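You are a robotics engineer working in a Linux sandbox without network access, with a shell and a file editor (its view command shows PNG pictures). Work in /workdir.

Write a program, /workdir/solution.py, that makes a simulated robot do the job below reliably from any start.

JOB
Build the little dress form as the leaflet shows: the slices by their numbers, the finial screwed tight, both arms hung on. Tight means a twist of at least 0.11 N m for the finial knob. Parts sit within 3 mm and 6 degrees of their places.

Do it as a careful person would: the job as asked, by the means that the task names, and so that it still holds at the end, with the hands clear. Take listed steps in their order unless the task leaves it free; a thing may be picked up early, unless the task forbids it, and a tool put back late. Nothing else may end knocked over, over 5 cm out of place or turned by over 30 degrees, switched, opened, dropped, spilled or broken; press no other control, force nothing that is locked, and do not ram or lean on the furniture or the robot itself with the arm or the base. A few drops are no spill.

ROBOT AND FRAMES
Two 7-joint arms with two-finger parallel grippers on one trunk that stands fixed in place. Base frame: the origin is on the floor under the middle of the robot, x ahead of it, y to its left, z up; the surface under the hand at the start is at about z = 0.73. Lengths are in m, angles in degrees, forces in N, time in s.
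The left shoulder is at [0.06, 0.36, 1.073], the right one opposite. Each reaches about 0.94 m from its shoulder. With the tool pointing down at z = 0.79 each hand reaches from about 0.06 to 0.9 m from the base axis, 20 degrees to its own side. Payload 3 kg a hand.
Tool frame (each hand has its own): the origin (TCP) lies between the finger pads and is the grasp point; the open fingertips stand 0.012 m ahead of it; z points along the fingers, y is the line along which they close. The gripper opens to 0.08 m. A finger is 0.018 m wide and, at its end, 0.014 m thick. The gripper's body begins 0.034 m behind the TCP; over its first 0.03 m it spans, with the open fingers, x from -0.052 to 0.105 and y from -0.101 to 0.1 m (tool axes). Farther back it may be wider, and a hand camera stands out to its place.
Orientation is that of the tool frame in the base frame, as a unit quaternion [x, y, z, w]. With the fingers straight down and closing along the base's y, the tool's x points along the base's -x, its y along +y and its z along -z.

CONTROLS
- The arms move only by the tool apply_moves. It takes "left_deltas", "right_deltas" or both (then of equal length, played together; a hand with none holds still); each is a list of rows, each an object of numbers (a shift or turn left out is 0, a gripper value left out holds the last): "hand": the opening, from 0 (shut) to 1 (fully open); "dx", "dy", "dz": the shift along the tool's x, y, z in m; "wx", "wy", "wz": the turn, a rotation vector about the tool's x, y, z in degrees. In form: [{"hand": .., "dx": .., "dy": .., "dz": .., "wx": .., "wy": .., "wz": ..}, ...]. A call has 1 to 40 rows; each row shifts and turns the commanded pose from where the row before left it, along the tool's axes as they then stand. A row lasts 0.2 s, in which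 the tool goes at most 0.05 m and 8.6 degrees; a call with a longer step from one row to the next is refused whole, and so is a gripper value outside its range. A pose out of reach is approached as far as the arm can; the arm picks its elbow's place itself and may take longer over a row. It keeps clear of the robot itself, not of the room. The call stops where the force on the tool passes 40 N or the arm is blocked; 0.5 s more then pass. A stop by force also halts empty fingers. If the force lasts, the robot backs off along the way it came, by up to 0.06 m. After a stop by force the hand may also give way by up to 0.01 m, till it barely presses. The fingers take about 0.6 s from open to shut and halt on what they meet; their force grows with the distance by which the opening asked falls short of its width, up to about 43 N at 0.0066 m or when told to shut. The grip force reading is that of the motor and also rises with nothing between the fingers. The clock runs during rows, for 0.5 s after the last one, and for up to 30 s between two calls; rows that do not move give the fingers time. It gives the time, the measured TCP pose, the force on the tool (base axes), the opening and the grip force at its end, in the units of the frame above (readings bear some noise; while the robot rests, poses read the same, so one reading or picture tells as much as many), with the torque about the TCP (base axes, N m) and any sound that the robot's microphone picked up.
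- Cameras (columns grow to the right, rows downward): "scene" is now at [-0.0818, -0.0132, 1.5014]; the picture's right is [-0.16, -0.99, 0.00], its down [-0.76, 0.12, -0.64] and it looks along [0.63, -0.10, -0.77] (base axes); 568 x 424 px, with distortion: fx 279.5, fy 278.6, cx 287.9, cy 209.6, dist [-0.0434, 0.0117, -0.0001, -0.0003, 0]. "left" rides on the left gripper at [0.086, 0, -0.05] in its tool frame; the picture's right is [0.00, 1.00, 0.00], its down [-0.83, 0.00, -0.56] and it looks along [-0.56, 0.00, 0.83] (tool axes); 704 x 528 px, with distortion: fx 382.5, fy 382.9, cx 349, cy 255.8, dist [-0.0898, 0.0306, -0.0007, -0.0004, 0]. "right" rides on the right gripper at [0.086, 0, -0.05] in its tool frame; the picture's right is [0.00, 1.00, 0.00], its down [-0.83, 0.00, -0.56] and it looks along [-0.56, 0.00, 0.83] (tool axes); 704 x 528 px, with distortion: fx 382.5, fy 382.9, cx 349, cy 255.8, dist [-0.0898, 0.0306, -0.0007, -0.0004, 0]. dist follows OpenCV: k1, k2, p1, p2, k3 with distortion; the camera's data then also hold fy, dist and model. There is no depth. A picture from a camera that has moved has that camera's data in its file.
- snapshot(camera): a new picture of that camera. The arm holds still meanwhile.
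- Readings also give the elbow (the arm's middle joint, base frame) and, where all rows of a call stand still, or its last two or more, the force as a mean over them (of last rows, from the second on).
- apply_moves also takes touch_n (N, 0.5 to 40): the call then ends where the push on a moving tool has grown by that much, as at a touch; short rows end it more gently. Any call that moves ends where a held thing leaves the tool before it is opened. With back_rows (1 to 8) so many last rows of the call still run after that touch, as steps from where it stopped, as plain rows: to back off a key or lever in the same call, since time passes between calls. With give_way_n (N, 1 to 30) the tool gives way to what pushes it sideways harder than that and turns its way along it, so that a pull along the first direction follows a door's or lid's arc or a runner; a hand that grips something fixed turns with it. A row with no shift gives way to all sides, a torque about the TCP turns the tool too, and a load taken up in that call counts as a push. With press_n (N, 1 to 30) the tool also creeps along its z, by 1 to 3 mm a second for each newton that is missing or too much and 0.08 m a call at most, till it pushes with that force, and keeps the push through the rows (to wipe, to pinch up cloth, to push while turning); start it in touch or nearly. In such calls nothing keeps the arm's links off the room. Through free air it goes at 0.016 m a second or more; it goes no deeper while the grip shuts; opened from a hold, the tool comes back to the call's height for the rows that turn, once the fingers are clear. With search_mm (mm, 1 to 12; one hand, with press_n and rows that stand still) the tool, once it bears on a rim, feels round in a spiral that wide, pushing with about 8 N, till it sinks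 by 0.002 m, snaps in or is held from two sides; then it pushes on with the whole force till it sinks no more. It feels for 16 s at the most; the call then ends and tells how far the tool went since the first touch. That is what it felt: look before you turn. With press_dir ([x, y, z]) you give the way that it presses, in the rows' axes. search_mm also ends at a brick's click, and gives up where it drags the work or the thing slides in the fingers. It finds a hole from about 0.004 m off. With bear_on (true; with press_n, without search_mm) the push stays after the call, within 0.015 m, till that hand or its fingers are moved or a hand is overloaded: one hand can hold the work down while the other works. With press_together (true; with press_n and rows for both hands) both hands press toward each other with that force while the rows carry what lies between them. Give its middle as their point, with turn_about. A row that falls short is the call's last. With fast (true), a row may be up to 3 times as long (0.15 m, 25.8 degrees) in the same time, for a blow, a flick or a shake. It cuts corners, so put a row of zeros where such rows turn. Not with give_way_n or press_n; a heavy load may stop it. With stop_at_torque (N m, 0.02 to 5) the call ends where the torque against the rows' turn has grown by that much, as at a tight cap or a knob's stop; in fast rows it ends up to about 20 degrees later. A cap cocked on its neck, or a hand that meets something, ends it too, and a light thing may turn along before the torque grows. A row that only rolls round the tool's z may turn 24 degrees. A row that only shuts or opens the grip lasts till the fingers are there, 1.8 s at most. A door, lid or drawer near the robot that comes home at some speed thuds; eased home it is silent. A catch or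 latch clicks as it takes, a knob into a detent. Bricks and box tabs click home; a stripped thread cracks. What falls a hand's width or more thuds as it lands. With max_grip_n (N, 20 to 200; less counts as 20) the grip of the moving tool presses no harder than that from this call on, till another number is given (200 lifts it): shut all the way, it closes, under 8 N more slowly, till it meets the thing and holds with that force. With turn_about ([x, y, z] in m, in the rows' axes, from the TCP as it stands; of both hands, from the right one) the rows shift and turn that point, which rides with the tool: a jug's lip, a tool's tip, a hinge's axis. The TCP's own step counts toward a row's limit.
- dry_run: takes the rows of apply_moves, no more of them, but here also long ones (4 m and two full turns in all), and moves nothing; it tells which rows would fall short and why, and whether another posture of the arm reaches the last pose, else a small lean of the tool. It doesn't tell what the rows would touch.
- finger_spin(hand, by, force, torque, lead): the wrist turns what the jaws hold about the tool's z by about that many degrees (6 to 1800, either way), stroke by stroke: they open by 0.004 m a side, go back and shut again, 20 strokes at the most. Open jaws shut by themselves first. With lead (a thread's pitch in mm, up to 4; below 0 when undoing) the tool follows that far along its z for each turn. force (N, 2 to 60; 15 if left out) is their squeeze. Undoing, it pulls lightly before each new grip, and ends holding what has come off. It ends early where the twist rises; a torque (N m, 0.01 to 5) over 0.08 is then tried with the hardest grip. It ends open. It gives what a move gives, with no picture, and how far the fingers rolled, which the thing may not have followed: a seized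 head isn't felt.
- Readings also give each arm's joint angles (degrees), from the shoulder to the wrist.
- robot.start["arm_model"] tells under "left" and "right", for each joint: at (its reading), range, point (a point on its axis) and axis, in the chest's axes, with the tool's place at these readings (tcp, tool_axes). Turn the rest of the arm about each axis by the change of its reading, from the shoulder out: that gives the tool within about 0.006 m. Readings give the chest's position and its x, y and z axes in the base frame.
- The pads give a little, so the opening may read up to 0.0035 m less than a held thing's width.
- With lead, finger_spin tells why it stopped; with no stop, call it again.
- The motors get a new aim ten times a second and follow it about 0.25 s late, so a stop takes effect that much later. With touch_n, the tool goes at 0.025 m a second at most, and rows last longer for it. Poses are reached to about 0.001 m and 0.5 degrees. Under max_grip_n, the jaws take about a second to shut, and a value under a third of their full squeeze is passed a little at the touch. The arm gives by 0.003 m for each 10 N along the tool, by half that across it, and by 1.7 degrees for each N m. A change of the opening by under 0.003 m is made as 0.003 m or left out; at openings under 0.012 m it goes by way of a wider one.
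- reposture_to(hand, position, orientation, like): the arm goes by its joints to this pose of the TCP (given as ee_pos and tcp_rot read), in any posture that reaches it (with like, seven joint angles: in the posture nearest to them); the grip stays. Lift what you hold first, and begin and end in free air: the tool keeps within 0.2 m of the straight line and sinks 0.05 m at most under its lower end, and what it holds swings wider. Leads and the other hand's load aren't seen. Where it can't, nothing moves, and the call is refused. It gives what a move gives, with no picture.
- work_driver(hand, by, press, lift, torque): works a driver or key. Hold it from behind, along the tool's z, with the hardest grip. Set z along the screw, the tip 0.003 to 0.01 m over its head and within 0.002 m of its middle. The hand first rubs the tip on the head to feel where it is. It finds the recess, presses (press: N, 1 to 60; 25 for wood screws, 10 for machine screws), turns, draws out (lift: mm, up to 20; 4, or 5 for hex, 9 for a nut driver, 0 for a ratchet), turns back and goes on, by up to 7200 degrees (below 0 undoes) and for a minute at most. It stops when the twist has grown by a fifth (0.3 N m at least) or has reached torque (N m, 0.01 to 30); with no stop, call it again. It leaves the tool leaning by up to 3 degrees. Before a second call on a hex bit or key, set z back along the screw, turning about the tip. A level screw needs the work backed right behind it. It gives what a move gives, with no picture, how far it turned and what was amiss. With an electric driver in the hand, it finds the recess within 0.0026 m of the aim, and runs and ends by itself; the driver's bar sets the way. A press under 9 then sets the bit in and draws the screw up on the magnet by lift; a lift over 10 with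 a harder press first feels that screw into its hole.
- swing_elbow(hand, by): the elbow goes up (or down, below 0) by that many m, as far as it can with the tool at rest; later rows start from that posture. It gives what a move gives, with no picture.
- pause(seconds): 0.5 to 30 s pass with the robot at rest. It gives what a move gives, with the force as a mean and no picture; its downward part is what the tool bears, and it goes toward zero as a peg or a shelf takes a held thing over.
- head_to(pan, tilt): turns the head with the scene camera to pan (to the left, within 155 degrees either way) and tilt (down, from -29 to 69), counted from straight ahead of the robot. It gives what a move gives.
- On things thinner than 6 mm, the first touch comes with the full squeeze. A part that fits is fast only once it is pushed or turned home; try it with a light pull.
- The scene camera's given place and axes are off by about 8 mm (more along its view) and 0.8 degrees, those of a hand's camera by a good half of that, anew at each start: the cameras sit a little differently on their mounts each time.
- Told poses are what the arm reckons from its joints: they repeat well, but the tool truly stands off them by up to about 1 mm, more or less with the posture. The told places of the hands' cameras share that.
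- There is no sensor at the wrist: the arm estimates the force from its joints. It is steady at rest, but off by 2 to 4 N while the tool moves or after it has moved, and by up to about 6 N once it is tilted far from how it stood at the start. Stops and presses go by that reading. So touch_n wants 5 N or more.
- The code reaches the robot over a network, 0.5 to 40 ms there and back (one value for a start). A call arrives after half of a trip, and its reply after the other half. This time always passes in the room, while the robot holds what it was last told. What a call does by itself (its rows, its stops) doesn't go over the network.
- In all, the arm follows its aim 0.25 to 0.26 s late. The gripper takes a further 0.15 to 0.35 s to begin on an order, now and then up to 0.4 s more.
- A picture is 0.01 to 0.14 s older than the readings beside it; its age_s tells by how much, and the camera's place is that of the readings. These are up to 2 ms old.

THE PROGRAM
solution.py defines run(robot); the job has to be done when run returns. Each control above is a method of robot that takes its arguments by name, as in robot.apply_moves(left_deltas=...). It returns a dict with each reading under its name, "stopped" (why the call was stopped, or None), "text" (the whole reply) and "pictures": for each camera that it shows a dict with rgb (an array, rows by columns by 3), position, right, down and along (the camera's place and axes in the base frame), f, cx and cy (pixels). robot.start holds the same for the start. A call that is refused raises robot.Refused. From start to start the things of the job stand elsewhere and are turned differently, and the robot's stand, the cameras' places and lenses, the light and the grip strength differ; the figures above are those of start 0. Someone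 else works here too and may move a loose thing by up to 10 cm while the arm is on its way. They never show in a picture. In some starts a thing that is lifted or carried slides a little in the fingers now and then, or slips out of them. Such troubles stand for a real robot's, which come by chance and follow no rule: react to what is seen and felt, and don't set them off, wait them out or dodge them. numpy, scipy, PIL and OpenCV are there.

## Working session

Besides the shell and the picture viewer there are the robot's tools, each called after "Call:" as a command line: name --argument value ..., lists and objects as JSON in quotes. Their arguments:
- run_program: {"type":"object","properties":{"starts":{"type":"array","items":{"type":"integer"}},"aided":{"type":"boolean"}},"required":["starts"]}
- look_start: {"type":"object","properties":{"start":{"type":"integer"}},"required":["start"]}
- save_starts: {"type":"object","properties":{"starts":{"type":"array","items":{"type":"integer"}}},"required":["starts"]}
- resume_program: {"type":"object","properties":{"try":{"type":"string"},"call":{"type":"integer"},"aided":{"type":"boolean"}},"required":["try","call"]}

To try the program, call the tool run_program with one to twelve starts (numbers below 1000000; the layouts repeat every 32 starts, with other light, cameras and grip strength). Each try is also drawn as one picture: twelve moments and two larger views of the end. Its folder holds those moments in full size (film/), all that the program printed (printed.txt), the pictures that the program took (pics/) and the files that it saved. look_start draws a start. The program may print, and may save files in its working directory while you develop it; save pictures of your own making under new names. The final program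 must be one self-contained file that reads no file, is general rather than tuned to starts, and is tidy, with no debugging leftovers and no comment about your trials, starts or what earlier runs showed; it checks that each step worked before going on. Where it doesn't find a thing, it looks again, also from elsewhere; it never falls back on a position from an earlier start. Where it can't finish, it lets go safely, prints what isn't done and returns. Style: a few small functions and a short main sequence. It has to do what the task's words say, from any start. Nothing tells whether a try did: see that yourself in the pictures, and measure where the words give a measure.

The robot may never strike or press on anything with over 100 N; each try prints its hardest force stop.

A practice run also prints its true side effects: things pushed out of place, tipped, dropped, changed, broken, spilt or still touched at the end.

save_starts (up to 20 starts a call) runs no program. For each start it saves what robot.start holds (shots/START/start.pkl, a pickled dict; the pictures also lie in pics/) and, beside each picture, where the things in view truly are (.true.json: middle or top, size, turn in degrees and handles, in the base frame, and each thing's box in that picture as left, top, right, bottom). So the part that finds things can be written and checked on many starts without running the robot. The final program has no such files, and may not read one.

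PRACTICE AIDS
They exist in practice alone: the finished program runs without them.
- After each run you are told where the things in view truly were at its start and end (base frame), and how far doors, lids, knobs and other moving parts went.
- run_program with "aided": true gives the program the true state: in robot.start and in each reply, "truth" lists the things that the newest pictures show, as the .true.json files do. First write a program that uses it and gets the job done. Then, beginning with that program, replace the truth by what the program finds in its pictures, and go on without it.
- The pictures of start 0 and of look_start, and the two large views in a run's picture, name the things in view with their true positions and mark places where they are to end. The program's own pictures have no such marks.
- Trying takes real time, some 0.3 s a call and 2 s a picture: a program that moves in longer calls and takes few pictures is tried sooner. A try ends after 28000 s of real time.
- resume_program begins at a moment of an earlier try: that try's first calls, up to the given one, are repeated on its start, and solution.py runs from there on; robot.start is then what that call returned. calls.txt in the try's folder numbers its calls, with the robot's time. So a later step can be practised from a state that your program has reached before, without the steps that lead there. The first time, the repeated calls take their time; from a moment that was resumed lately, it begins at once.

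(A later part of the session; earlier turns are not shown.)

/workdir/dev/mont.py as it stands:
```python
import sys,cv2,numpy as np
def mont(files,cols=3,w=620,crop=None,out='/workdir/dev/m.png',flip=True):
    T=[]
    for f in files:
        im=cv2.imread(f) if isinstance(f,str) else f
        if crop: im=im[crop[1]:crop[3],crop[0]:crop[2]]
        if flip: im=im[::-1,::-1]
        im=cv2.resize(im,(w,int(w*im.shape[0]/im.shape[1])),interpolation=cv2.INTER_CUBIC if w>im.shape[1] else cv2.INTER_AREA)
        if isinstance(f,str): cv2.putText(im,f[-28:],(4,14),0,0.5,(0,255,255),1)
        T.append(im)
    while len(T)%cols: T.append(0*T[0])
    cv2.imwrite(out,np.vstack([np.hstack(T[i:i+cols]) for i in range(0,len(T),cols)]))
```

Call:
run_program --starts '[210,214,220,218,300,301,302,303,304,305,306,307]' --aided true

```text
start 210: the program ran to its end; ended at 1145 s after 644 calls; force stops 0; side effects: none; picture: runs/058_start210/film.png
truly, at the start (base frame, m): dress form stand middle [0.64, 0.0, 0.78], turned -90.0 degrees; hem slice middle [0.707, -0.168, 0.753], turned -148.0 degrees; hip slice middle [0.494, 0.314, 0.753], turned -57.0 degrees; belly slice middle [0.624, -0.361, 0.753], turned -169.0 degrees; waist slice middle [0.736, 0.26, 0.753], turned -117.0 degrees; midriff slice middle [0.568, -0.223, 0.753], turned 54.0 degrees; rib slice middle [0.64, 0.415, 0.753], turned -38.0 degrees; bust slice middle [0.621, 0.135, 0.753], turned 7.0 degrees; shoulder slice middle [0.501, -0.331, 0.754], turned 0.0 degrees; form neck middle [0.75, -0.037, 0.759], turned 133.0 degrees; neck disc middle [0.505, 0.0, 0.749], turned -90.0 degrees; form arm middle [0.72, -0.405, 0.797], turned -90.0 degrees; form arm middle [0.72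, -0.305, 0.797], turned 90.0 degrees; finial knob middle [0.492, 0.204, 0.75], turned -160.0 degrees; green work board middle [0.62, 0.0, 0.782], turned -90.0 degrees; dress form leaflet middle [0.902, 0.043, 0.863], turned -89.0 degrees
truly, at the end (base frame, m): dress form stand middle [0.64, 0.0, 0.78], turned -90.0 degrees; hem slice middle [0.641, -0.001, 0.828], turned -90.0 degrees; hip slice middle [0.641, -0.001, 0.848], turned -91.0 degrees; belly slice middle [0.64, -0.001, 0.868], turned -91.0 degrees; waist slice middle [0.638, -0.001, 0.888], turned -92.0 degrees; midriff slice middle [0.636, -0.001, 0.908], turned -90.0 degrees; rib slice middle [0.635, -0.001, 0.927], turned -89.0 degrees; bust slice middle [0.635, -0.001, 0.947], turned -89.0 degrees; shoulder slice middle [0.638, -0.001, 0.968], turned -89.0 degrees; form neck middle [0.639, -0.001, 0.993], turned -179.0 degrees; neck disc middle [0.639, -0.001, 1.002], turned -103.0 degrees; form arm middle [0.638, 0.049, 0.936], turned 91.0 degrees; form arm middle [0.64, -0.05, 0.936], turned -89.0 degrees; finial knob middle [0.639, -0.001, 1.019], turned 149.0 degrees
The dress form is built.

start 214: the program ran to its end; ended at 1160 s after 789 calls; force stops 0; side effects: none; picture: runs/058_start214/film.png
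truly, at the start (base frame, m): dress form stand middle [0.651, -0.115, 0.78], turned -89.0 degrees; hem slice middle [0.726, -0.313, 0.753], turned -81.0 degrees; hip slice middle [0.497, 0.184, 0.753], turned 4.0 degrees; belly slice middle [0.653, -0.464, 0.753], turned 11.0 degrees; waist slice middle [0.766, 0.004, 0.753], turned 9.0 degrees; midriff slice middle [0.596, -0.326, 0.753], turned -164.0 degrees; rib slice middle [0.784, 0.212, 0.753], turned -157.0 degrees; bust slice middle [0.632, 0.088, 0.753], turned -65.0 degrees; shoulder slice middle [0.552, -0.514, 0.754], turned 111.0 degrees; form neck middle [0.758, -0.228, 0.759], turned -15.0 degrees; neck disc middle [0.516, -0.117, 0.749], turned -89.0 degrees; form arm middle [0.738, -0.518, 0.797], turned -89.0 degrees; form arm middle [0.736, -0.418, 0.797], turned 91.0 degrees; finial knob middle [0.486, -0.245, 0.75], turned 169.0 degrees; green work board middle [0.631, -0.115, 0.782], turned -89.0 degrees
truly, at the end (base frame, m): dress form stand middle [0.651, -0.115, 0.78], turned -89.0 degrees; hem slice middle [0.652, -0.115, 0.828], turned -89.0 degrees; hip slice middle [0.653, -0.115, 0.848], turned -89.0 degrees; belly slice middle [0.652, -0.116, 0.868], turned -88.0 degrees; waist slice middle [0.65, -0.116, 0.888], turned -87.0 degrees; midriff slice middle [0.648, -0.116, 0.907], turned -87.0 degrees; rib slice middle [0.648, -0.116, 0.927], turned -86.0 degrees; bust slice middle [0.648, -0.116, 0.947], turned -85.0 degrees; shoulder slice middle [0.652, -0.116, 0.968], turned -85.0 degrees; form neck middle [0.511, 0.054, 0.753], turned -135.0 degrees; neck disc middle [0.52, 0.054, 0.753], turned -89.0 degrees; form arm middle [0.738, -0.518, 0.797], turned -89.0 degrees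; form arm middle [0.736, -0.419, 0.797], turned 91.0 degrees; finial knob middle [0.542, 0.054, 0.75], turned -21.0 degrees
Not done: mounting the finial, tightening the finial, mounting the first arm, mounting the second arm, straightening the form

start 220: the program ran to its end; ended at 1520 s after 785 calls; force stops 0; side effects: none; picture: runs/058_start220/film.png
truly, at the start (base frame, m): dress form stand middle [0.825, 0.044, 0.78], turned 88.0 degrees; hem slice middle [0.766, -0.118, 0.753], turned -2.0 degrees; hip slice middle [0.611, 0.423, 0.753], turned 138.0 degrees; belly slice middle [0.744, -0.301, 0.753], turned 163.0 degrees; waist slice middle [0.808, 0.192, 0.753], turned 132.0 degrees; midriff slice middle [0.642, -0.186, 0.753], turned 3.0 degrees; rib slice middle [0.761, 0.376, 0.753], turned 80.0 degrees; bust slice middle [0.695, 0.216, 0.753], turned -51.0 degrees; shoulder slice middle [0.571, -0.327, 0.754], turned 63.0 degrees; form neck middle [0.555, 0.319, 0.759], turned -79.0 degrees; neck disc middle [0.599, 0.03, 0.749], turned -90.0 degrees; form arm middle [0.818, -0.373, 0.797], turned -90.0 degrees; form arm middle [0.817, -0.273, 0.797], turned 90.0 degrees; finial knob middle [0.65, -0.096, 0.75], turned -61.0 degrees; green work board middle [0.714, 0.031, 0.782], turned -90.0 degrees
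truly, at the end (base frame, m): dress form stand middle [0.704, -0.001, 0.78], turned 113.0 degrees; hem slice middle [0.703, -0.002, 0.828], turned 113.0 degrees; hip slice middle [0.703, -0.002, 0.848], turned 111.0 degrees; belly slice middle [0.704, -0.002, 0.868], turned 111.0 degrees; waist slice middle [0.705, -0.001, 0.888], turned 112.0 degrees; midriff slice middle [0.707, 0.0, 0.908], turned 113.0 degrees; rib slice middle [0.708, 0.001, 0.927], turned 114.0 degrees; bust slice middle [0.708, 0.001, 0.947], turned 113.0 degrees; shoulder slice middle [0.704, 0.0, 0.968], turned 111.0 degrees; form neck middle [0.704, -0.001, 0.993], turned -69.0 degrees; neck disc middle [0.704, -0.001, 1.002], turned -83.0 degrees; form arm middle [0.722, -0.046, 0.936], turned -69.0 degrees; form arm middle [0.687, 0.046, 0.936], turned 111.0 degrees; finial knob middle [0.704, -0.001, 1.019], turned 158.0 degrees
The dress form is built.

start 218: the program ran to its end; ended at 1072 s after 599 calls; force stops 0; side effects: none; picture: runs/058_start218/film.png
truly, at the start (base frame, m): dress form stand middle [0.639, 0.072, 0.78], turned 67.0 degrees; hem slice middle [0.662, -0.104, 0.753], turned 172.0 degrees; hip slice middle [0.496, 0.483, 0.752], turned 146.0 degrees; belly slice middle [0.586, -0.294, 0.753], turned 102.0 degrees; waist slice middle [0.66, 0.218, 0.753], turned -96.0 degrees; midriff slice middle [0.447, -0.208, 0.753], turned 79.0 degrees; rib slice middle [0.67, 0.309, 0.753], turned 163.0 degrees; bust slice middle [0.528, 0.259, 0.753], turned 132.0 degrees; shoulder slice middle [0.468, -0.322, 0.754], turned -94.0 degrees; form neck middle [0.588, 0.363, 0.759], turned -124.0 degrees; neck disc middle [0.459, 0.038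, 0.749], turned -89.0 degrees; form arm middle [0.679, -0.364, 0.797], turned -89.0 degrees; form arm middle [0.678, -0.265, 0.797], turned 91.0 degrees; finial knob middle [0.486, -0.01, 0.75], turned -110.0 degrees; green work board middle [0.574, 0.039, 0.782], turned -89.0 degrees; dress form leaflet middle [0.9, -0.01, 0.863], turned -97.0 degrees
truly, at the end (base frame, m): dress form stand middle [0.639, 0.072, 0.78], turned 67.0 degrees; hem slice middle [0.637, 0.073, 0.828], turned 67.0 degrees; hip slice middle [0.637, 0.073, 0.848], turned 65.0 degrees; belly slice middle [0.638, 0.073, 0.868], turned 65.0 degrees; waist slice middle [0.639, 0.073, 0.888], turned 65.0 degrees; midriff slice middle [0.641, 0.072, 0.908], turned 66.0 degrees; rib slice middle [0.642, 0.071, 0.927], turned 67.0 degrees; bust slice middle [0.642, 0.071, 0.947], turned 67.0 degrees; shoulder slice middle [0.639, 0.073, 0.968], turned 66.0 degrees; form neck middle [0.639, 0.073, 0.993], turned -117.0 degrees; neck disc middle [0.638, 0.072, 1.002], turned -102.0 degrees; form arm middle [0.619, 0.027, 0.936], turned -114.0 degrees; form arm middle [0.659, 0.118, 0.936], turned 66.0 degrees; finial knob middle [0.639, 0.073, 1.019], turned -140.0 degrees
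The dress form is built.

start 300: the program ran to its end; ended at 1253 s after 726 calls; force stops 0; side effects: none; picture: runs/058_start300/film.png
truly, at the start (base frame, m): dress form stand middle [0.74, -0.031, 0.78], turned -14.0 degrees; hem slice middle [0.814, -0.17, 0.753], turned -147.0 degrees; hip slice middle [0.568, 0.275, 0.753], turned -11.0 degrees; belly slice middle [0.733, -0.371, 0.753], turned -74.0 degrees; waist slice middle [0.804, 0.235, 0.753], turned -110.0 degrees; midriff slice middle [0.661, -0.227, 0.753], turned -163.0 degrees; rib slice middle [0.794, 0.408, 0.753], turned -51.0 degrees; bust slice middle [0.718, 0.234, 0.753], turned -101.0 degrees; shoulder slice middle [0.638, -0.339, 0.754], turned -90.0 degrees; form neck middle [0.852, 0.144, 0.759], turned 68.0 degrees; neck disc middle [0.612, 0.001, 0.749], turned -89.0 degrees; form arm middle [0.835, -0.4, 0.797], turned -89.0 degrees; form arm middle [0.832, -0.3, 0.797], turned 91.0 degrees; finial knob middle [0.565, -0.022, 0.75], turned -43.0 degrees; green work board middle [0.727, 0.003, 0.782], turned -89.0 degrees
truly, at the end (base frame, m): dress form stand middle [0.624, 0.119, 0.78], turned -40.0 degrees; hem slice middle [0.625, 0.121, 0.828], turned -40.0 degrees; hip slice middle [0.624, 0.121, 0.848], turned -41.0 degrees; belly slice middle [0.624, 0.12, 0.868], turned -42.0 degrees; waist slice middle [0.623, 0.119, 0.888], turned -42.0 degrees; midriff slice middle [0.621, 0.117, 0.907], turned -42.0 degrees; rib slice middle [0.621, 0.116, 0.927], turned -41.0 degrees; bust slice middle [0.621, 0.116, 0.947], turned -40.0 degrees; shoulder slice middle [0.623, 0.119, 0.968], turned -39.0 degrees; form neck middle [0.624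, 0.119, 0.993], turned 141.0 degrees; neck disc middle [0.624, 0.119, 1.002], turned -86.0 degrees; form arm middle [0.584, 0.15, 0.936], turned 144.0 degrees; form arm middle [0.662, 0.088, 0.936], turned -39.0 degrees; finial knob middle [0.624, 0.119, 1.019], turned -135.0 degrees
The dress form is built.

start 301: the program ran to its end; ended at 1243 s after 712 calls; force stops 1, the hardest at 40 N; side effects: none; picture: runs/058_start301/film.png
truly, at the start (base frame, m): dress form stand middle [0.634, 0.033, 0.78], turned -91.0 degrees; hem slice middle [0.692, -0.161, 0.753], turned 153.0 degrees; hip slice middle [0.432, 0.401, 0.753], turned 142.0 degrees; belly slice middle [0.621, -0.349, 0.753], turned -2.0 degrees; waist slice middle [0.69, 0.306, 0.753], turned 1.0 degrees; midriff slice middle [0.489, -0.22, 0.753], turned -28.0 degrees; rib slice middle [0.632, 0.436, 0.753], turned -57.0 degrees; bust slice middle [0.595, 0.196, 0.753], turned 88.0 degrees; shoulder slice middle [0.488, -0.348, 0.754], turned 80.0 degrees; form neck middle [0.475, 0.207, 0.759], turned -167.0 degrees; neck disc middle [0.469, 0.041, 0.749], turned -90.0 degrees; form arm middle [0.686, -0.364, 0.797], turned -90.0 degrees; form arm middle [0.685, -0.264, 0.797], turned 90.0 degrees; finial knob middle [0.6, -0.11, 0.75], turned 148.0 degrees; green work board middle [0.584, 0.041, 0.782], turned -90.0 degrees; dress form leaflet middle [0.902, -0.021, 0.863], turned -90.0 degrees
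truly, at the end (base frame, m): dress form stand middle [0.634, -0.009, 0.78], turned -91.0 degrees; hem slice middle [0.635, -0.009, 0.828], turned -92.0 degrees; hip slice middle [0.635, -0.009, 0.848], turned -93.0 degrees; belly slice middle [0.634, -0.009, 0.868], turned -93.0 degrees; waist slice middle [0.632, -0.009, 0.888], turned -94.0 degrees; midriff slice middle [0.63, -0.009, 0.908], turned -94.0 degrees; rib slice middle [0.629, -0.009, 0.927], turned -92.0 degrees; bust slice middle [0.629, -0.009, 0.947], turned -92.0 degrees; shoulder slice middle [0.633, -0.009, 0.968], turned -92.0 degrees; form neck middle [0.634, -0.009, 0.993], turned -179.0 degrees; neck disc middle [0.635, -0.009, 1.002], turned -102.0 degrees; form arm middle [0.635, 0.04, 0.936], turned 88.0 degrees; form arm middle [0.633, -0.058, 0.936], turned -92.0 degrees; finial knob middle [0.634, -0.009, 1.019], turned -163.0 degrees
The dress form is built.

start 302: the program ran to its end; ended at 1184 s after 637 calls; force stops 0; side effects: none; picture: runs/058_start302/film.png
truly, at the start (base frame, m): dress form stand middle [0.615, -0.153, 0.78], turned 75.0 degrees; hem slice middle [0.693, -0.303, 0.753], turned -50.0 degrees; hip slice middle [0.453, 0.23, 0.753], turned -162.0 degrees; belly slice middle [0.528, -0.458, 0.753], turned 88.0 degrees; waist slice middle [0.699, 0.108, 0.753], turned 80.0 degrees; midriff slice middle [0.429, -0.326, 0.753], turned 82.0 degrees; rib slice middle [0.604, 0.232, 0.753], turned 32.0 degrees; bust slice middle [0.57, 0.03, 0.753], turned 108.0 degrees; shoulder slice middle [0.425, -0.488, 0.754], turned 86.0 degrees; form neck middle [0.547, -0.274, 0.759], turned 0.0 degrees; neck disc middle [0.455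, -0.11, 0.749], turned -89.0 degrees; form arm middle [0.675, -0.512, 0.797], turned -89.0 degrees; form arm middle [0.673, -0.412, 0.797], turned 91.0 degrees; finial knob middle [0.49, -0.179, 0.75], turned 136.0 degrees; green work board middle [0.57, -0.108, 0.782], turned -89.0 degrees
truly, at the end (base frame, m): dress form stand middle [0.615, -0.153, 0.78], turned 75.0 degrees; hem slice middle [0.614, -0.152, 0.828], turned 76.0 degrees; hip slice middle [0.614, -0.153, 0.848], turned 74.0 degrees; belly slice middle [0.614, -0.152, 0.868], turned 75.0 degrees; waist slice middle [0.616, -0.153, 0.888], turned 75.0 degrees; midriff slice middle [0.617, -0.153, 0.908], turned 76.0 degrees; rib slice middle [0.618, -0.154, 0.927], turned 77.0 degrees; bust slice middle [0.618, -0.154, 0.947], turned 77.0 degrees; shoulder slice middle [0.615, -0.153, 0.968], turned 76.0 degrees; form neck middle [0.614, -0.153, 0.993], turned -17.0 degrees; neck disc middle [0.614, -0.153, 1.002], turned -93.0 degrees; form arm middle [0.603, -0.201, 0.936], turned -104.0 degrees; form arm middle [0.627, -0.106, 0.936], turned 76.0 degrees; finial knob middle [0.614, -0.153, 1.019], turned 115.0 degrees
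The dress form is built.

start 303: the program ran to its end; ended at 1147 s after 782 calls; force stops 1, the hardest at 40 N; side effects: none; picture: runs/058_start303/film.png
truly, at the start (base frame, m): dress form stand middle [0.541, -0.047, 0.78], turned 0.0 degrees; hem slice middle [0.64, -0.312, 0.753], turned -15.0 degrees; hip slice middle [0.414, 0.164, 0.753], turned 177.0 degrees; belly slice middle [0.552, -0.477, 0.753], turned -122.0 degrees; waist slice middle [0.661, 0.07, 0.753], turned -53.0 degrees; midriff slice middle [0.455, -0.344, 0.753], turned -130.0 degrees; rib slice middle [0.689, 0.277, 0.752], turned -173.0 degrees; bust slice middle [0.532, 0.091, 0.753], turned -18.0 degrees; shoulder slice middle [0.401, -0.477, 0.754], turned -19.0 degrees; form neck middle [0.656, 0.205, 0.759], turned 16.0 degrees; neck disc middle [0.406, -0.105, 0.749], turned -90.0 degrees; form arm middle [0.623, -0.509, 0.797], turned -90.0 degrees; form arm middle [0.622, -0.409, 0.797], turned 90.0 degrees; finial knob middle [0.368, -0.031, 0.75], turned 25.0 degrees; dress form leaflet middle [0.839, -0.06, 0.863], turned -86.0 degrees; green work board middle [0.521, -0.104, 0.782], turned -90.0 degrees
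truly, at the end (base frame, m): dress form stand middle [0.541, -0.047, 0.78], turned 0.0 degrees; hem slice middle [0.541, -0.046, 0.828], turned -1.0 degrees; hip slice middle [0.542, -0.046, 0.848], turned -1.0 degrees; belly slice middle [0.542, -0.046, 0.868], turned 0.0 degrees; waist slice middle [0.541, -0.048, 0.888], turned 0.0 degrees; midriff slice middle [0.542, -0.05, 0.907], turned 0.0 degrees; rib slice middle [0.542, -0.051, 0.927], turned -1.0 degrees; bust slice middle [0.541, -0.051, 0.947], turned 0.0 degrees; shoulder slice middle [0.541, -0.048, 0.968], turned 0.0 degrees; form neck middle [0.404, 0.116, 0.753], turned 95.0 degrees; neck disc middle [0.413, 0.116, 0.753], turned -92.0 degrees; form arm middle [0.623, -0.508, 0.797], turned -90.0 degrees; form arm middle [0.623, -0.409, 0.797], turned 90.0 degrees; finial knob middle [0.436, 0.116, 0.75], turned 60.0 degrees
Not done: mounting the finial, tightening the finial, mounting the first arm, mounting the second arm, straightening the form

start 304: the program ran to its end; ended at 1128 s after 667 calls; force stops 0; side effects: none; picture: runs/058_start304/film.png
truly, at the start (base frame, m): dress form stand middle [0.536, -0.091, 0.78], turned 149.0 degrees; hem slice middle [0.615, -0.286, 0.753], turned 14.0 degrees; hip slice middle [0.415, 0.214, 0.753], turned -12.0 degrees; belly slice middle [0.538, -0.434, 0.753], turned 83.0 degrees; waist slice middle [0.591, 0.066, 0.753], turned -173.0 degrees; midriff slice middle [0.385, -0.359, 0.753], turned 1.0 degrees; rib slice middle [0.576, 0.298, 0.753], turned -103.0 degrees; bust slice middle [0.484, 0.113, 0.753], turned 157.0 degrees; shoulder slice middle [0.431, -0.461, 0.754], turned -127.0 degrees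; form neck middle [0.67, -0.108, 0.759], turned 54.0 degrees; neck disc middle [0.402, -0.114, 0.749], turned -90.0 degrees; form arm middle [0.617, -0.519, 0.797], turned -90.0 degrees; form arm middle [0.616, -0.419, 0.797], turned 90.0 degrees; finial knob middle [0.787, -0.375, 0.741], turned 172.0 degrees; dress form leaflet middle [0.848, -0.027, 0.863], turned -85.0 degrees
truly, at the end (base frame, m): dress form stand middle [0.536, -0.091, 0.78], turned 149.0 degrees; hem slice middle [0.536, -0.093, 0.828], turned 148.0 degrees; hip slice middle [0.536, -0.093, 0.848], turned 146.0 degrees; belly slice middle [0.535, -0.092, 0.868], turned 146.0 degrees; waist slice middle [0.537, -0.09, 0.888], turned 146.0 degrees; midriff slice middle [0.538, -0.089, 0.908], turned 148.0 degrees; rib slice middle [0.538, -0.088, 0.927], turned 149.0 degrees; bust slice middle [0.538, -0.088, 0.947], turned 149.0 degrees; shoulder slice middle [0.536, -0.091, 0.968], turned 148.0 degrees; form neck middle [0.536, -0.092, 0.993], turned 60.0 degrees; neck disc middle [0.535, -0.091, 1.002], turned -103.0 degrees; form arm middle [0.578, -0.118, 0.936], turned -32.0 degrees; form arm middle [0.494, -0.066, 0.936], turned 149.0 degrees; finial knob middle [0.536, -0.092, 1.019], turned 35.0 degrees
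The dress form is built.

start 305: the program ran to its end; ended at 1130 s after 660 calls; force stops 1, the hardest at 40 N; side effects: none; picture: runs/058_start305/film.png
truly, at the start (base frame, m): dress form stand middle [0.626, -0.007, 0.78], turned 165.0 degrees; hem slice middle [0.749, -0.18, 0.753], turned 51.0 degrees; hip slice middle [0.508, 0.313, 0.753], turned -178.0 degrees; belly slice middle [0.653, -0.331, 0.753], turned -131.0 degrees; waist slice middle [0.726, 0.264, 0.753], turned 38.0 degrees; midriff slice middle [0.481, -0.226, 0.753], turned -107.0 degrees; rib slice middle [0.687, 0.382, 0.753], turned 6.0 degrees; bust slice middle [0.569, 0.152, 0.753], turned -128.0 degrees; shoulder slice middle [0.463, -0.374, 0.754], turned -85.0 degrees; form neck middle [0.787, 0.178, 0.759], turned 169.0 degrees; neck disc middle [0.51, -0.01, 0.749], turned -90.0 degrees; form arm middle [0.725, -0.415, 0.797], turned -90.0 degrees; form arm middle [0.725, -0.315, 0.797], turned 90.0 degrees; finial knob middle [0.49, 0.205, 0.75], turned -134.0 degrees; green work board middle [0.625, -0.01, 0.782], turned -90.0 degrees
truly, at the end (base frame, m): dress form stand middle [0.626, -0.007, 0.78], turned 165.0 degrees; hem slice middle [0.626, -0.008, 0.828], turned 165.0 degrees; hip slice middle [0.626, -0.008, 0.848], turned 163.0 degrees; belly slice middle [0.626, -0.008, 0.868], turned 162.0 degrees; waist slice middle [0.626, -0.006, 0.888], turned 163.0 degrees; midriff slice middle [0.627, -0.004, 0.908], turned 164.0 degrees; rib slice middle [0.627, -0.003, 0.927], turned 165.0 degrees; bust slice middle [0.627, -0.003, 0.947], turned 165.0 degrees; shoulder slice middle [0.626, -0.006, 0.968], turned 164.0 degrees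; form neck middle [0.626, -0.007, 0.993], turned 161.0 degrees; neck disc middle [0.625, -0.007, 1.002], turned -111.0 degrees; form arm middle [0.674, -0.02, 0.936], turned -16.0 degrees; form arm middle [0.578, 0.006, 0.936], turned 164.0 degrees; finial knob middle [0.626, -0.007, 1.019], turned 104.0 degrees
The dress form is built.

start 306: the program ran to its end; ended at 1172 s after 825 calls; force stops 0; side effects: none; picture: runs/058_start306/film.png
truly, at the start (base frame, m): dress form stand middle [0.64, 0.0, 0.78], turned -90.0 degrees; hem slice middle [0.707, -0.168, 0.753], turned -148.0 degrees; hip slice middle [0.494, 0.314, 0.753], turned -57.0 degrees; belly slice middle [0.624, -0.361, 0.753], turned -169.0 degrees; waist slice middle [0.736, 0.26, 0.753], turned -117.0 degrees; midriff slice middle [0.568, -0.223, 0.753], turned 54.0 degrees; rib slice middle [0.64, 0.415, 0.753], turned -38.0 degrees; bust slice middle [0.621, 0.135, 0.753], turned 7.0 degrees; shoulder slice middle [0.501, -0.331, 0.754], turned 0.0 degrees; form neck middle [0.75, -0.037, 0.759], turned 133.0 degrees; neck disc middle [0.505, 0.0, 0.749], turned -90.0 degrees; form arm middle [0.72, -0.405, 0.797], turned -90.0 degrees; form arm middle [0.72, -0.305, 0.797], turned 90.0 degrees; finial knob middle [0.492, 0.204, 0.75], turned -160.0 degrees; green work board middle [0.62, 0.0, 0.782], turned -90.0 degrees; dress form leaflet middle [0.902, 0.043, 0.863], turned -89.0 degrees
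truly, at the end (base frame, m): dress form stand middle [0.64, 0.0, 0.78], turned -90.0 degrees; hem slice middle [0.641, 0.0, 0.828], turned -90.0 degrees; hip slice middle [0.641, 0.0, 0.848], turned -90.0 degrees; belly slice middle [0.64, 0.0, 0.868], turned -90.0 degrees; waist slice middle [0.638, 0.0, 0.888], turned -91.0 degrees; midriff slice middle [0.636, 0.0, 0.907], turned -92.0 degrees; rib slice middle [0.635, 0.0, 0.927], turned -91.0 degrees; bust slice middle [0.635, 0.0, 0.947], turned -91.0 degrees; shoulder slice middle [0.639, -0.001, 0.968], turned -90.0 degrees; form neck middle [0.503, 0.19, 0.753], turned -82.0 degrees; neck disc middle [0.511, 0.19, 0.753], turned -93.0 degrees; form arm middle [0.72, -0.405, 0.797], turned -90.0 degrees; form arm middle [0.72, -0.306, 0.797], turned 90.0 degrees; finial knob middle [0.534, 0.19, 0.75], turned -61.0 degrees
Not done: mounting the finial, tightening the finial, mounting the first arm, mounting the second arm, straightening the form

start 307: the program ran to its end; ended at 1251 s after 700 calls; force stops 0; side effects: none; picture: runs/058_start307/film.png
truly, at the start (base frame, m): dress form stand middle [0.681, -0.009, 0.78], turned 103.0 degrees; hem slice middle [0.717, -0.21, 0.753], turned -82.0 degrees; hip slice middle [0.465, 0.372, 0.753], turned 50.0 degrees; belly slice middle [0.642, -0.405, 0.753], turned 118.0 degrees; waist slice middle [0.773, 0.207, 0.753], turned 100.0 degrees; midriff slice middle [0.461, -0.251, 0.753], turned -125.0 degrees; rib slice middle [0.686, 0.419, 0.753], turned -149.0 degrees; bust slice middle [0.586, 0.261, 0.753], turned -179.0 degrees; shoulder slice middle [0.515, -0.37, 0.754], turned -95.0 degrees; form neck middle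 [0.491, 0.112, 0.759], turned 140.0 degrees; neck disc middle [0.51, -0.01, 0.749], turned -90.0 degrees; form arm middle [0.725, -0.415, 0.797], turned -90.0 degrees; form arm middle [0.725, -0.315, 0.797], turned 90.0 degrees; finial knob middle [0.746, -0.124, 0.75], turned 123.0 degrees; green work board middle [0.625, -0.01, 0.782], turned -90.0 degrees
truly, at the end (base frame, m): dress form stand middle [0.681, -0.009, 0.78], turned 103.0 degrees; hem slice middle [0.68, -0.009, 0.828], turned 103.0 degrees; hip slice middle [0.68, -0.01, 0.848], turned 102.0 degrees; belly slice middle [0.681, -0.01, 0.868], turned 102.0 degrees; waist slice middle [0.682, -0.009, 0.888], turned 102.0 degrees; midriff slice middle [0.684, -0.009, 0.908], turned 104.0 degrees; rib slice middle [0.685, -0.008, 0.927], turned 105.0 degrees; bust slice middle [0.685, -0.009, 0.947], turned 104.0 degrees; shoulder slice middle [0.682, -0.01, 0.968], turned 104.0 degrees; form neck middle [0.681, -0.01, 0.993], turned 106.0 degrees; neck disc middle [0.68, -0.009, 1.002], turned -106.0 degrees; form arm middle [0.725, -0.414, 0.797], turned -90.0 degrees; form arm middle [0.671, 0.039, 0.95], turned 100.0 degrees; finial knob middle [0.681, -0.01, 1.019], turned 173.0 degrees
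Not done: mounting the first arm, mounting the second arm, straightening the form
```

```bash
cd /workdir; for s in 210 214 220 218 300 301 302 303 304 305 306 307; do echo == $s; awk '/CATCH-NO begin/{p=1} p{print} /CAUGHT/{n++; if(n==2) exit}' runs/058_start$s/log.txt | grep -E "neck with|CATCH|CAUGHT|HEIGHT" | cut -c1-150; done
```

```text
== 210
[476] CATCH-NO begin
[479]   judge neck with disc 0.54 [-0.4   0.31  0.17  0.   -0.01 -0.  ] 
[479]   judge neck with disc 0.11 [ 0.4   0.65 -0.09 -0.   -0.    0.  ] 
[479] CAUGHT False
[479] CATCH-NO False
[480] HEIGHT [ 0.2 -0.   0.3]
[480] CATCH-YES begin, height test True
[483]   judge neck with disc 0.17 [-0.13 -0.49  0.11  0.    0.   -0.  ] 
[483]   judge neck with disc 0.21 [ 0.6  -0.4  -0.23  0.01 -0.    0.  ] 
[484] CAUGHT True
== 214
[446] CATCH-NO begin
[449]   judge neck with disc 0.48 [-0.24 -0.15  0.55  0.01  0.01 -0.  ] 
[449]   judge neck with disc 0.11 [-0.07 -0.75 -0.07 -0.   -0.   -0.  ] 
[449] CAUGHT False
[449] CATCH-NO False
[450] HEIGHT [0.2 0.  0.1]
[450] CATCH-YES begin, height test True
[453]   judge neck with disc 0.25 [ 0.22 -0.49 -0.31 -0.   -0.   -0.  ] 
[453]   judge neck with disc 0.25 [ 0.58  0.18 -0.8   0.01  0.    0.  ] 
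[453] CAUGHT False
== 220
[616] CATCH-NO begin
[619]   judge neck with disc 0.54 [-0.1  -0.5  -0.01  0.    0.   -0.  ] 
[619]   judge neck with disc 0.30 [-0.72 -0.32 -0.42  0.   -0.    0.  ] 
[619] CAUGHT False
[619] CATCH-NO False
[621] HEIGHT [1.9 0.5 2. ]
[621] CATCH-YES begin, height test False
[624]   judge neck with disc 0.12 [-0.08 -0.16 -0.15 -0.01 -0.   -0.  ] 
[624]   judge neck with disc 0.26 [ 0.41 -0.67 -0.17 -0.01 -0.    0.  ] 
[625] CAUGHT True
== 218
[453] CATCH-NO begin
[456]   judge neck with disc 0.72 [-0.3  -0.64 -0.15  0.   -0.    0.  ] 
[456]   judge neck with disc 0.61 [-0.58 -0.95 -0.28  0.01 -0.01  0.  ] 
[456] CAUGHT False
[456] CATCH-NO False
[457] HEIGHT [ 0.1  0.1 -1.7]
[457] CATCH-YES begin, height test True
[460]   judge neck with disc 0.50 [ 0.05 -1.05  0.09 -0.    0.    0.  ] 
[460]   judge neck with disc 0.54 [-0.39 -1.53 -0.18  0.01 -0.   -0.  ] 
[461] CAUGHT True
== 300
[542] CATCH-NO begin
[545]   judge neck with disc 0.48 [-0.06  0.16 -0.02  0.    0.   -0.  ] 
[545]   judge neck with disc 0.10 [ 0.23 -0.42 -0.59 -0.   -0.    0.  ] 
[545] CAUGHT False
[545] CATCH-NO False
[546] HEIGHT [-0.1 -0.4  0.1]
[546] CATCH-YES begin, height test True
[549]   judge neck with disc 0.17 [ 0.7  -0.62  0.29  0.   -0.   -0.  ] 
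[549]   judge neck with disc 0.25 [ 0.49  0.05 -0.55  0.01  0.   -0.  ] 
[550] CAUGHT True
== 301
[539] CATCH-NO begin
[542]   judge neck with disc 0.51 [0.13 0.21 0.09 0.01 0.   0.  ] 
[542]   judge neck with disc 0.09 [ 0.56 -0.37 -0.21 -0.   -0.   -0.  ] 
[542] CAUGHT False
[542] CATCH-NO False
[543] HEIGHT [0.1 0.2 0. ]
[543] CATCH-YES begin, height test True
[546]   judge neck with disc 0.19 [ 0.63 -0.23  0.19 -0.    0.    0.  ] 
[546]   judge neck with disc 0.23 [ 0.44  0.37 -0.71 -0.01 -0.01  0.  ] 
[547] CAUGHT True
== 302
[472] CATCH-NO begin
[475]   judge neck with disc 0.62 [-0.21  0.09  0.22  0.01 -0.   -0.  ] 
[475]   judge neck with disc 0.16 [ 1.25 -1.28 -1.48 -0.01 -0.    0.  ] 
[475] CAUGHT False
[475] CATCH-NO False
[476] HEIGHT [-0.6  0.   0.3]
[476] CATCH-YES begin, height test True
[479]   judge neck with disc 0.12 [-1.5   0.98 -0.78 -0.   -0.   -0.  ] 
[479]   judge neck with disc 0.20 [ 0.74 -1.18  0.17  0.    0.    0.  ] 
[480] CAUGHT True
== 303
[465] CATCH-NO begin
[468]   judge neck with disc 0.45 [-0.09  0.16  0.52  0.   -0.01 -0.  ] 
[468]   judge neck with disc 0.11 [ 0.76  0.56  0.26  0.   -0.   -0.  ] 
[468] CAUGHT False
[468] CATCH-NO False
[470] HEIGHT [-1.4 -0.3 -0.5]
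[470] CATCH-YES begin, height test True
[473]   judge neck with disc 0.11 [ 0.17 -0.33  0.19 -0.    0.    0.  ] 
[473]   judge neck with disc 0.10 [-0.17 -0.33 -0.34 -0.   -0.   -0.  ] 
[473] CAUGHT False
== 304
[505] CATCH-NO begin
[508]   judge neck with disc 0.75 [-0.28 -0.27  0.39 -0.   -0.01 -0.  ] 
[508]   judge neck with disc 0.20 [ 1.12  1.1  -0.42  0.   -0.   -0.  ] 
[508] CAUGHT False
[508] CATCH-NO False
[510] HEIGHT [-0.5  0.3 -1. ]
[510] CATCH-YES begin, height test True
[513]   judge neck with disc 0.19 [-0.47  0.77 -0.25 -0.   -0.    0.  ] 
[513]   judge neck with disc 0.36 [-0.7   1.26 -0.73  0.   -0.   -0.  ] 
[514] CAUGHT True
== 305
[479] CATCH-NO begin
[482]   judge neck with disc 0.44 [-0.48  0.08  0.11 -0.   -0.   -0.  ] 
[482]   judge neck with disc 0.15 [ 0.04  0.55 -1.12  0.   -0.    0.  ] 
[482] CAUGHT False
[482] CATCH-NO False
[483] HEIGHT [ 0.2 -0.   0.3]
[483] CATCH-YES begin, height test True
[486]   judge neck with disc 0.15 [-0.41 -0.45  1.16  0.    0.01 -0.  ] 
[486]   judge neck with disc 0.55 [ 0.04 -0.01 -0.13 -0.    0.   -0.  ] 
[487] CAUGHT True
== 306
[508] CATCH-NO begin
[511]   judge neck with disc 0.58 [ 0.01 -0.05 -0.03 -0.   -0.    0.  ] 
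[511]   judge neck with disc 0.10 [ 0.06  0.93 -0.92  0.   -0.    0.  ] 
[511] CAUGHT False
[511] CATCH-NO False
[512] HEIGHT [ 0.1 -0.3 -0.4]
[512] CATCH-YES begin, height test True
[515]   judge neck with disc 0.27 [0.41 0.12 0.33 0.01 0.01 0.  ] 
[515]   judge neck with disc 0.19 [ 0.14 -0.54 -0.43  0.   -0.    0.  ] 
[515] CAUGHT False
== 307
[445] CATCH-NO begin
[448]   judge neck with disc 0.70 [ 0.06  0.13  0.15 -0.    0.    0.  ] 
[448]   judge neck with disc 0.60 [-1.01 -0.4  -0.58  0.   -0.   -0.  ] 
[448] CAUGHT False
[448] CATCH-NO False
[449] HEIGHT [ 0.2  0.4 -1.5]
[449] CATCH-YES begin, height test True
[452]   judge neck with disc 0.34 [ 1.16  1.45  0.42  0.   -0.02  0.  ] 
[452]   judge neck with disc 0.54 [ 0.36  1.04  0.46 -0.01  0.01  0.  ] 
[453] CAUGHT True
```

```bash
cd /workdir; for s in 210 214 220 218 300 301 302 303 304 305 306 307; do echo == $s; grep -E "PRINT|force passed|passes|40 N" runs/058_start$s/log.txt | cut -c1-200 | head -12; done; cat dev/pv.py
```

```text
== 210
[644] PRINT The dress form is built.
== 214
[460] PRINT Trouble: the neck is not seen on the form
[513] PRINT Trouble: the neck is not seen on the form
[574] PRINT Trouble: the neck is not seen on the form
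[641] PRINT Trouble: the neck is not seen on the form
[708] PRINT Trouble: the neck is not seen on the form
[770] PRINT Trouble: the neck is not seen on the form
[788] PRINT Not done: mounting the finial, tightening the finial, mounting the first arm, mounting the second arm, straightening the form
== 220
[371] PRINT Trouble: the bust did not go into its place
[458] PRINT Trouble: the shoulder did not go into its place
[785] PRINT The dress form is built.
== 218
[599] PRINT The dress form is built.
== 300
[601] PRINT Trouble: the slices stay twisted
[726] PRINT The dress form is built.
== 301
[100]    apply_moves stopped in row 3 (right hand): the force on the tool passed its limit at 40 N (the readings are from after the stop); the commanded pose is now the measured one
[117] PRINT Trouble: the finial is not in the fingers
[711] PRINT The dress form is built.
== 302
[635] PRINT The dress form is built.
== 303
[68]    apply_moves stopped in row 3 (right hand): the force on the tool passed its limit at 40 N (the readings are from after the stop); the commanded pose is now the measured one
[480] PRINT Trouble: the neck is not seen on the form
[525] PRINT Trouble: the neck is not seen on the form
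[581] PRINT Trouble: the neck is not seen on the form
[648] PRINT Trouble: the neck is not seen on the form
[705] PRINT Trouble: the neck is not seen on the form
[764] PRINT Trouble: the neck is not seen on the form
[782] PRINT Not done: mounting the finial, tightening the finial, mounting the first arm, mounting the second arm, straightening the form
== 304
[667] PRINT The dress form is built.
== 305
[100]    apply_moves stopped in row 7 (right hand): the force on the tool passed its limit at 40 N (the readings are from after the stop); the commanded pose is now the measured one
[660] PRINT The dress form is built.
== 306
[429] PRINT Trouble: the right arm did not get to its posture
[522] PRINT Trouble: the neck is not seen on the form
[568] PRINT Trouble: the neck is not seen on the form
[625] PRINT Trouble: the neck is not seen on the form
[686] PRINT Trouble: the neck is not seen on the form
[748] PRINT Trouble: the neck is not seen on the form
[806] PRINT Trouble: the neck is not seen on the form
[825] PRINT Not done: mounting the finial, tightening the finial, mounting the first arm, mounting the second arm, straightening the form
== 307
[558] PRINT Trouble: the first arm did not go into its place
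[578] PRINT Trouble: the shoulder is not seen on the form
[607] PRINT Trouble: the shoulder is not seen on the form
[636] PRINT Trouble: the shoulder is not seen on the form
[665] PRINT Trouble: the shoulder is not seen on the form
[694] PRINT Trouble: the shoulder is not seen on the form
[700] PRINT Not done: mounting the first arm, mounting the second arm, straightening the form
from core import *
ims=[]
for a in sys.argv[1:]:
    run,ns=a.split(':')
    for n in ns.split(','):
        d=loadv(run,int(n)); im=np.ascontiguousarray(d['v'].rgb[...,::-1]).astype(np.uint8); cv2.putText(im,n+' '+d['side'],(8,30),0,1,(255,255,255),2); ims.append(im)
mont(ims,min(3,len(ims)),600)
```

```bash
cd /workdir/dev; cat core.py; python3 pv.py 058_start214:449,453 058_start303:468,473 058_start306:511,515 058_start218:456,460 058_start220:624
```

```text
import glob,os,pickle,time,sys
_files=[f for f in sorted(glob.glob('/workdir/src/[a-y]_*.py'))]
exec(compile(''.join(open(f).read() for f in _files),'all','exec'))
from mont import mont
np.set_printoptions(suppress=True,precision=2,linewidth=200)
def overlay(v,items,size=None,zoom=None,screens=(),out=600):
    """items: list of (shape,pose[,color])"""
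    pts=[v.project(apply(it[1],v.outline(it[0],it[1],screens)[0])) for it in items]
    allp=np.concatenate(pts) if sum(map(len,pts)) else np.array([[0,0],[700,520.]])
    c=(allp.min(0)+allp.max(0))/2; s=size or np.ptp(allp,axis=0).max()*1.15+16; k=out/s
    A=np.array([[k,0,out/2-k*c[0]],[0,k,out/2-k*c[1]]])
    im=cv2.warpAffine(np.ascontiguousarray(v.rgb[...,::-1]).clip(0,255).astype(np.uint8),A,(out,out),flags=cv2.INTER_CUBIC)
    for it,p in zip(items,pts):
        for q in p: cv2.circle(im,tuple(int(round(x*8)) for x in A@np.r_[q,1]),8,it[2] if len(it)>2 else (255,255,0),-1,cv2.LINE_AA,3)
    return im
def tpose(t,name=None):
    sh=SHAPES[name]
    return shift(*t['centre'])@turn('z',t['yaw'])@shift(*-sh.middle)
def diff(a,b,shape=None):
    m=np.zeros(3) if shape is None else shape.middle
    return np.r_[(apply(a,m)-apply(b,m))*1e3,np.degrees(unscrew(a@inv(b))[3:])]
def tcp(l,h):
    T=shift(*l[h+'_ee_pos']); T[:3,:3]=Rotation.from_quat(l[h+'_tcp_rot']).as_matrix(); return T
def hand_view(h,pic,l,corr=np.eye(4)):
    T=placed(told_pose(pic)@inv(MOUNT),np.array(l[h+'_ee_pos'])); g=l[h+'_finger_gap']/2
    return View(pic,T@MOUNT@corr,None,[(FINGER,T@turn('z',a)@shift(y=g)) for a in (0,180)])
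KEY={'neck':'form neck','disc':'neck disc','stand':'dress form stand','arm':'form arm','board':'green work','leaflet':'dress form leaflet'}
def tr(truth,n): return [t for t in truth if t['name'].startswith(KEY.get(n,n))]
STARTS=[1,4,5,8,9,11,15,16,20,25,26,28]
def old_survey(s):
    out,truth=pickle.load(open(f'/workdir/runs/007_start{s}/survey.pkl','rb')); C=pickle.load(open('/workdir/dev/cal.pkl','rb'))[s]
    V=[hand_view(*o,C[o[0]+'c']) for o in out[1:]]; sv=View(out[0][1],told_pose(out[0][1])); B=C['leftB']
    sv.pose=B@inv(fit(SHAPES['board'],find_board([sv]),[sv],(20,20,10,1,1,2))[0])@sv.pose
    for W in (V[:5],V[5:],[sv]):
        c=colour_cast(W,B)
        for v in W: v.cast=c
    return sv,V,B,truth
def loadv(run,n):
    d=pickle.load(open(sorted(glob.glob(f'/workdir/runs/{run}*/v/{n}.pkl'),key=len)[0],'rb')); p=d['pic']; p['rgb']=cv2.imdecode(p['rgb'],1)
    d['v']=View(p,d['pose'],d['cast'],[(FINGER,d['tool']@turn('z',a)@shift(y=d['gap']/2)) for a in (0,180)])
    d['hand']=d['state']['hands'][d['side']=='right']; d['places']=d['state']['places']
    return d
def mkhand(side):
    h=Hand.__new__(Hand); Arm.__init__(h,1 if side=='left' else -1); h.side=side; h.gap=.08; h.load=None; h.joints=h.rest; return h
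def mkroom():
    R=Room.__new__(Room); R.hands=[mkhand('left'),mkhand('right')]; R.places,R.mounted,R.tried,R.begun={},[],Counter(),set(); return R
def load_room(run,n):
    f=sorted(glob.glob(f'/workdir/runs/{run}*/state_{n}.pkl'),key=len); s=pickle.load(open(f[0],'rb')) if f else loadv(run,n)['state']; room=mkroom()
    room.places,room.board,room.floor=s['places'],s['board'],s['floor']; room.__dict__.update(s['extra'])
    for h,d in zip(room.hands,s['hands']): h.__dict__.update(d); h.grip=h.grip and Grip(*h.grip)
    return room
def calls(run): return sorted(int(f[:-4]) for f in os.listdir(sorted(glob.glob(f'/workdir/runs/{run}*/v'),key=len)[0]))
def load_survey(run):
    C=calls(run); H=next(h for h in (loadv(run,n)['state']['hands'] for n in C[8:]) if h[1]['cast'] is not None); V=[]; T={}
    for n in C:
        d=loadv(run,n)
        if d['state']['hands'][1]['cast'] is not None and d['state']['floor']<.8: break
        h=H[d['side']=='right']; v=d['v']; v.pose=d['tool']@h['mount']; v.cast=h['cast']; V.append(v); T.update({t['name']:t for t in d['truth']})
    return V,d['state']['board'],list(T.values())
def why(S,h,g,pose=None):
    R=S.room; pose=S.poses[0] if pose is None else pose; tool=pose@g.pose
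    tools=[st@g.pose for st in way_to(S.name,pose)]; boxes=hand_boxes(min(g.width+PLAY,.08)); o={}
    for n,P in R.places.items():
        b=np.c_[apply(P,SHAPES[n].points),np.full(len(SHAPES[n].points),0 if n==S.name else SHAPES[n].spacing)]; fl=R.floor; R.floor=0
        c=[R.hand_clearance(t,boxes,b) for t in tools]; R.floor=fl
        if min(c)<.008: o[n]=(np.array(c)*1e3).round(1)
    q,st=h.postures(tools)
    return 'z%s floor %.1f %s IK %s arm %s'%(tool[:3,2].round(2),1e3*R.hand_clearance(tools[-1],boxes,np.zeros((0,4))),o,q is not None,q is not None and round(1e3*R.arm_clearance(h.forward(q[-1]),S.others)))
```

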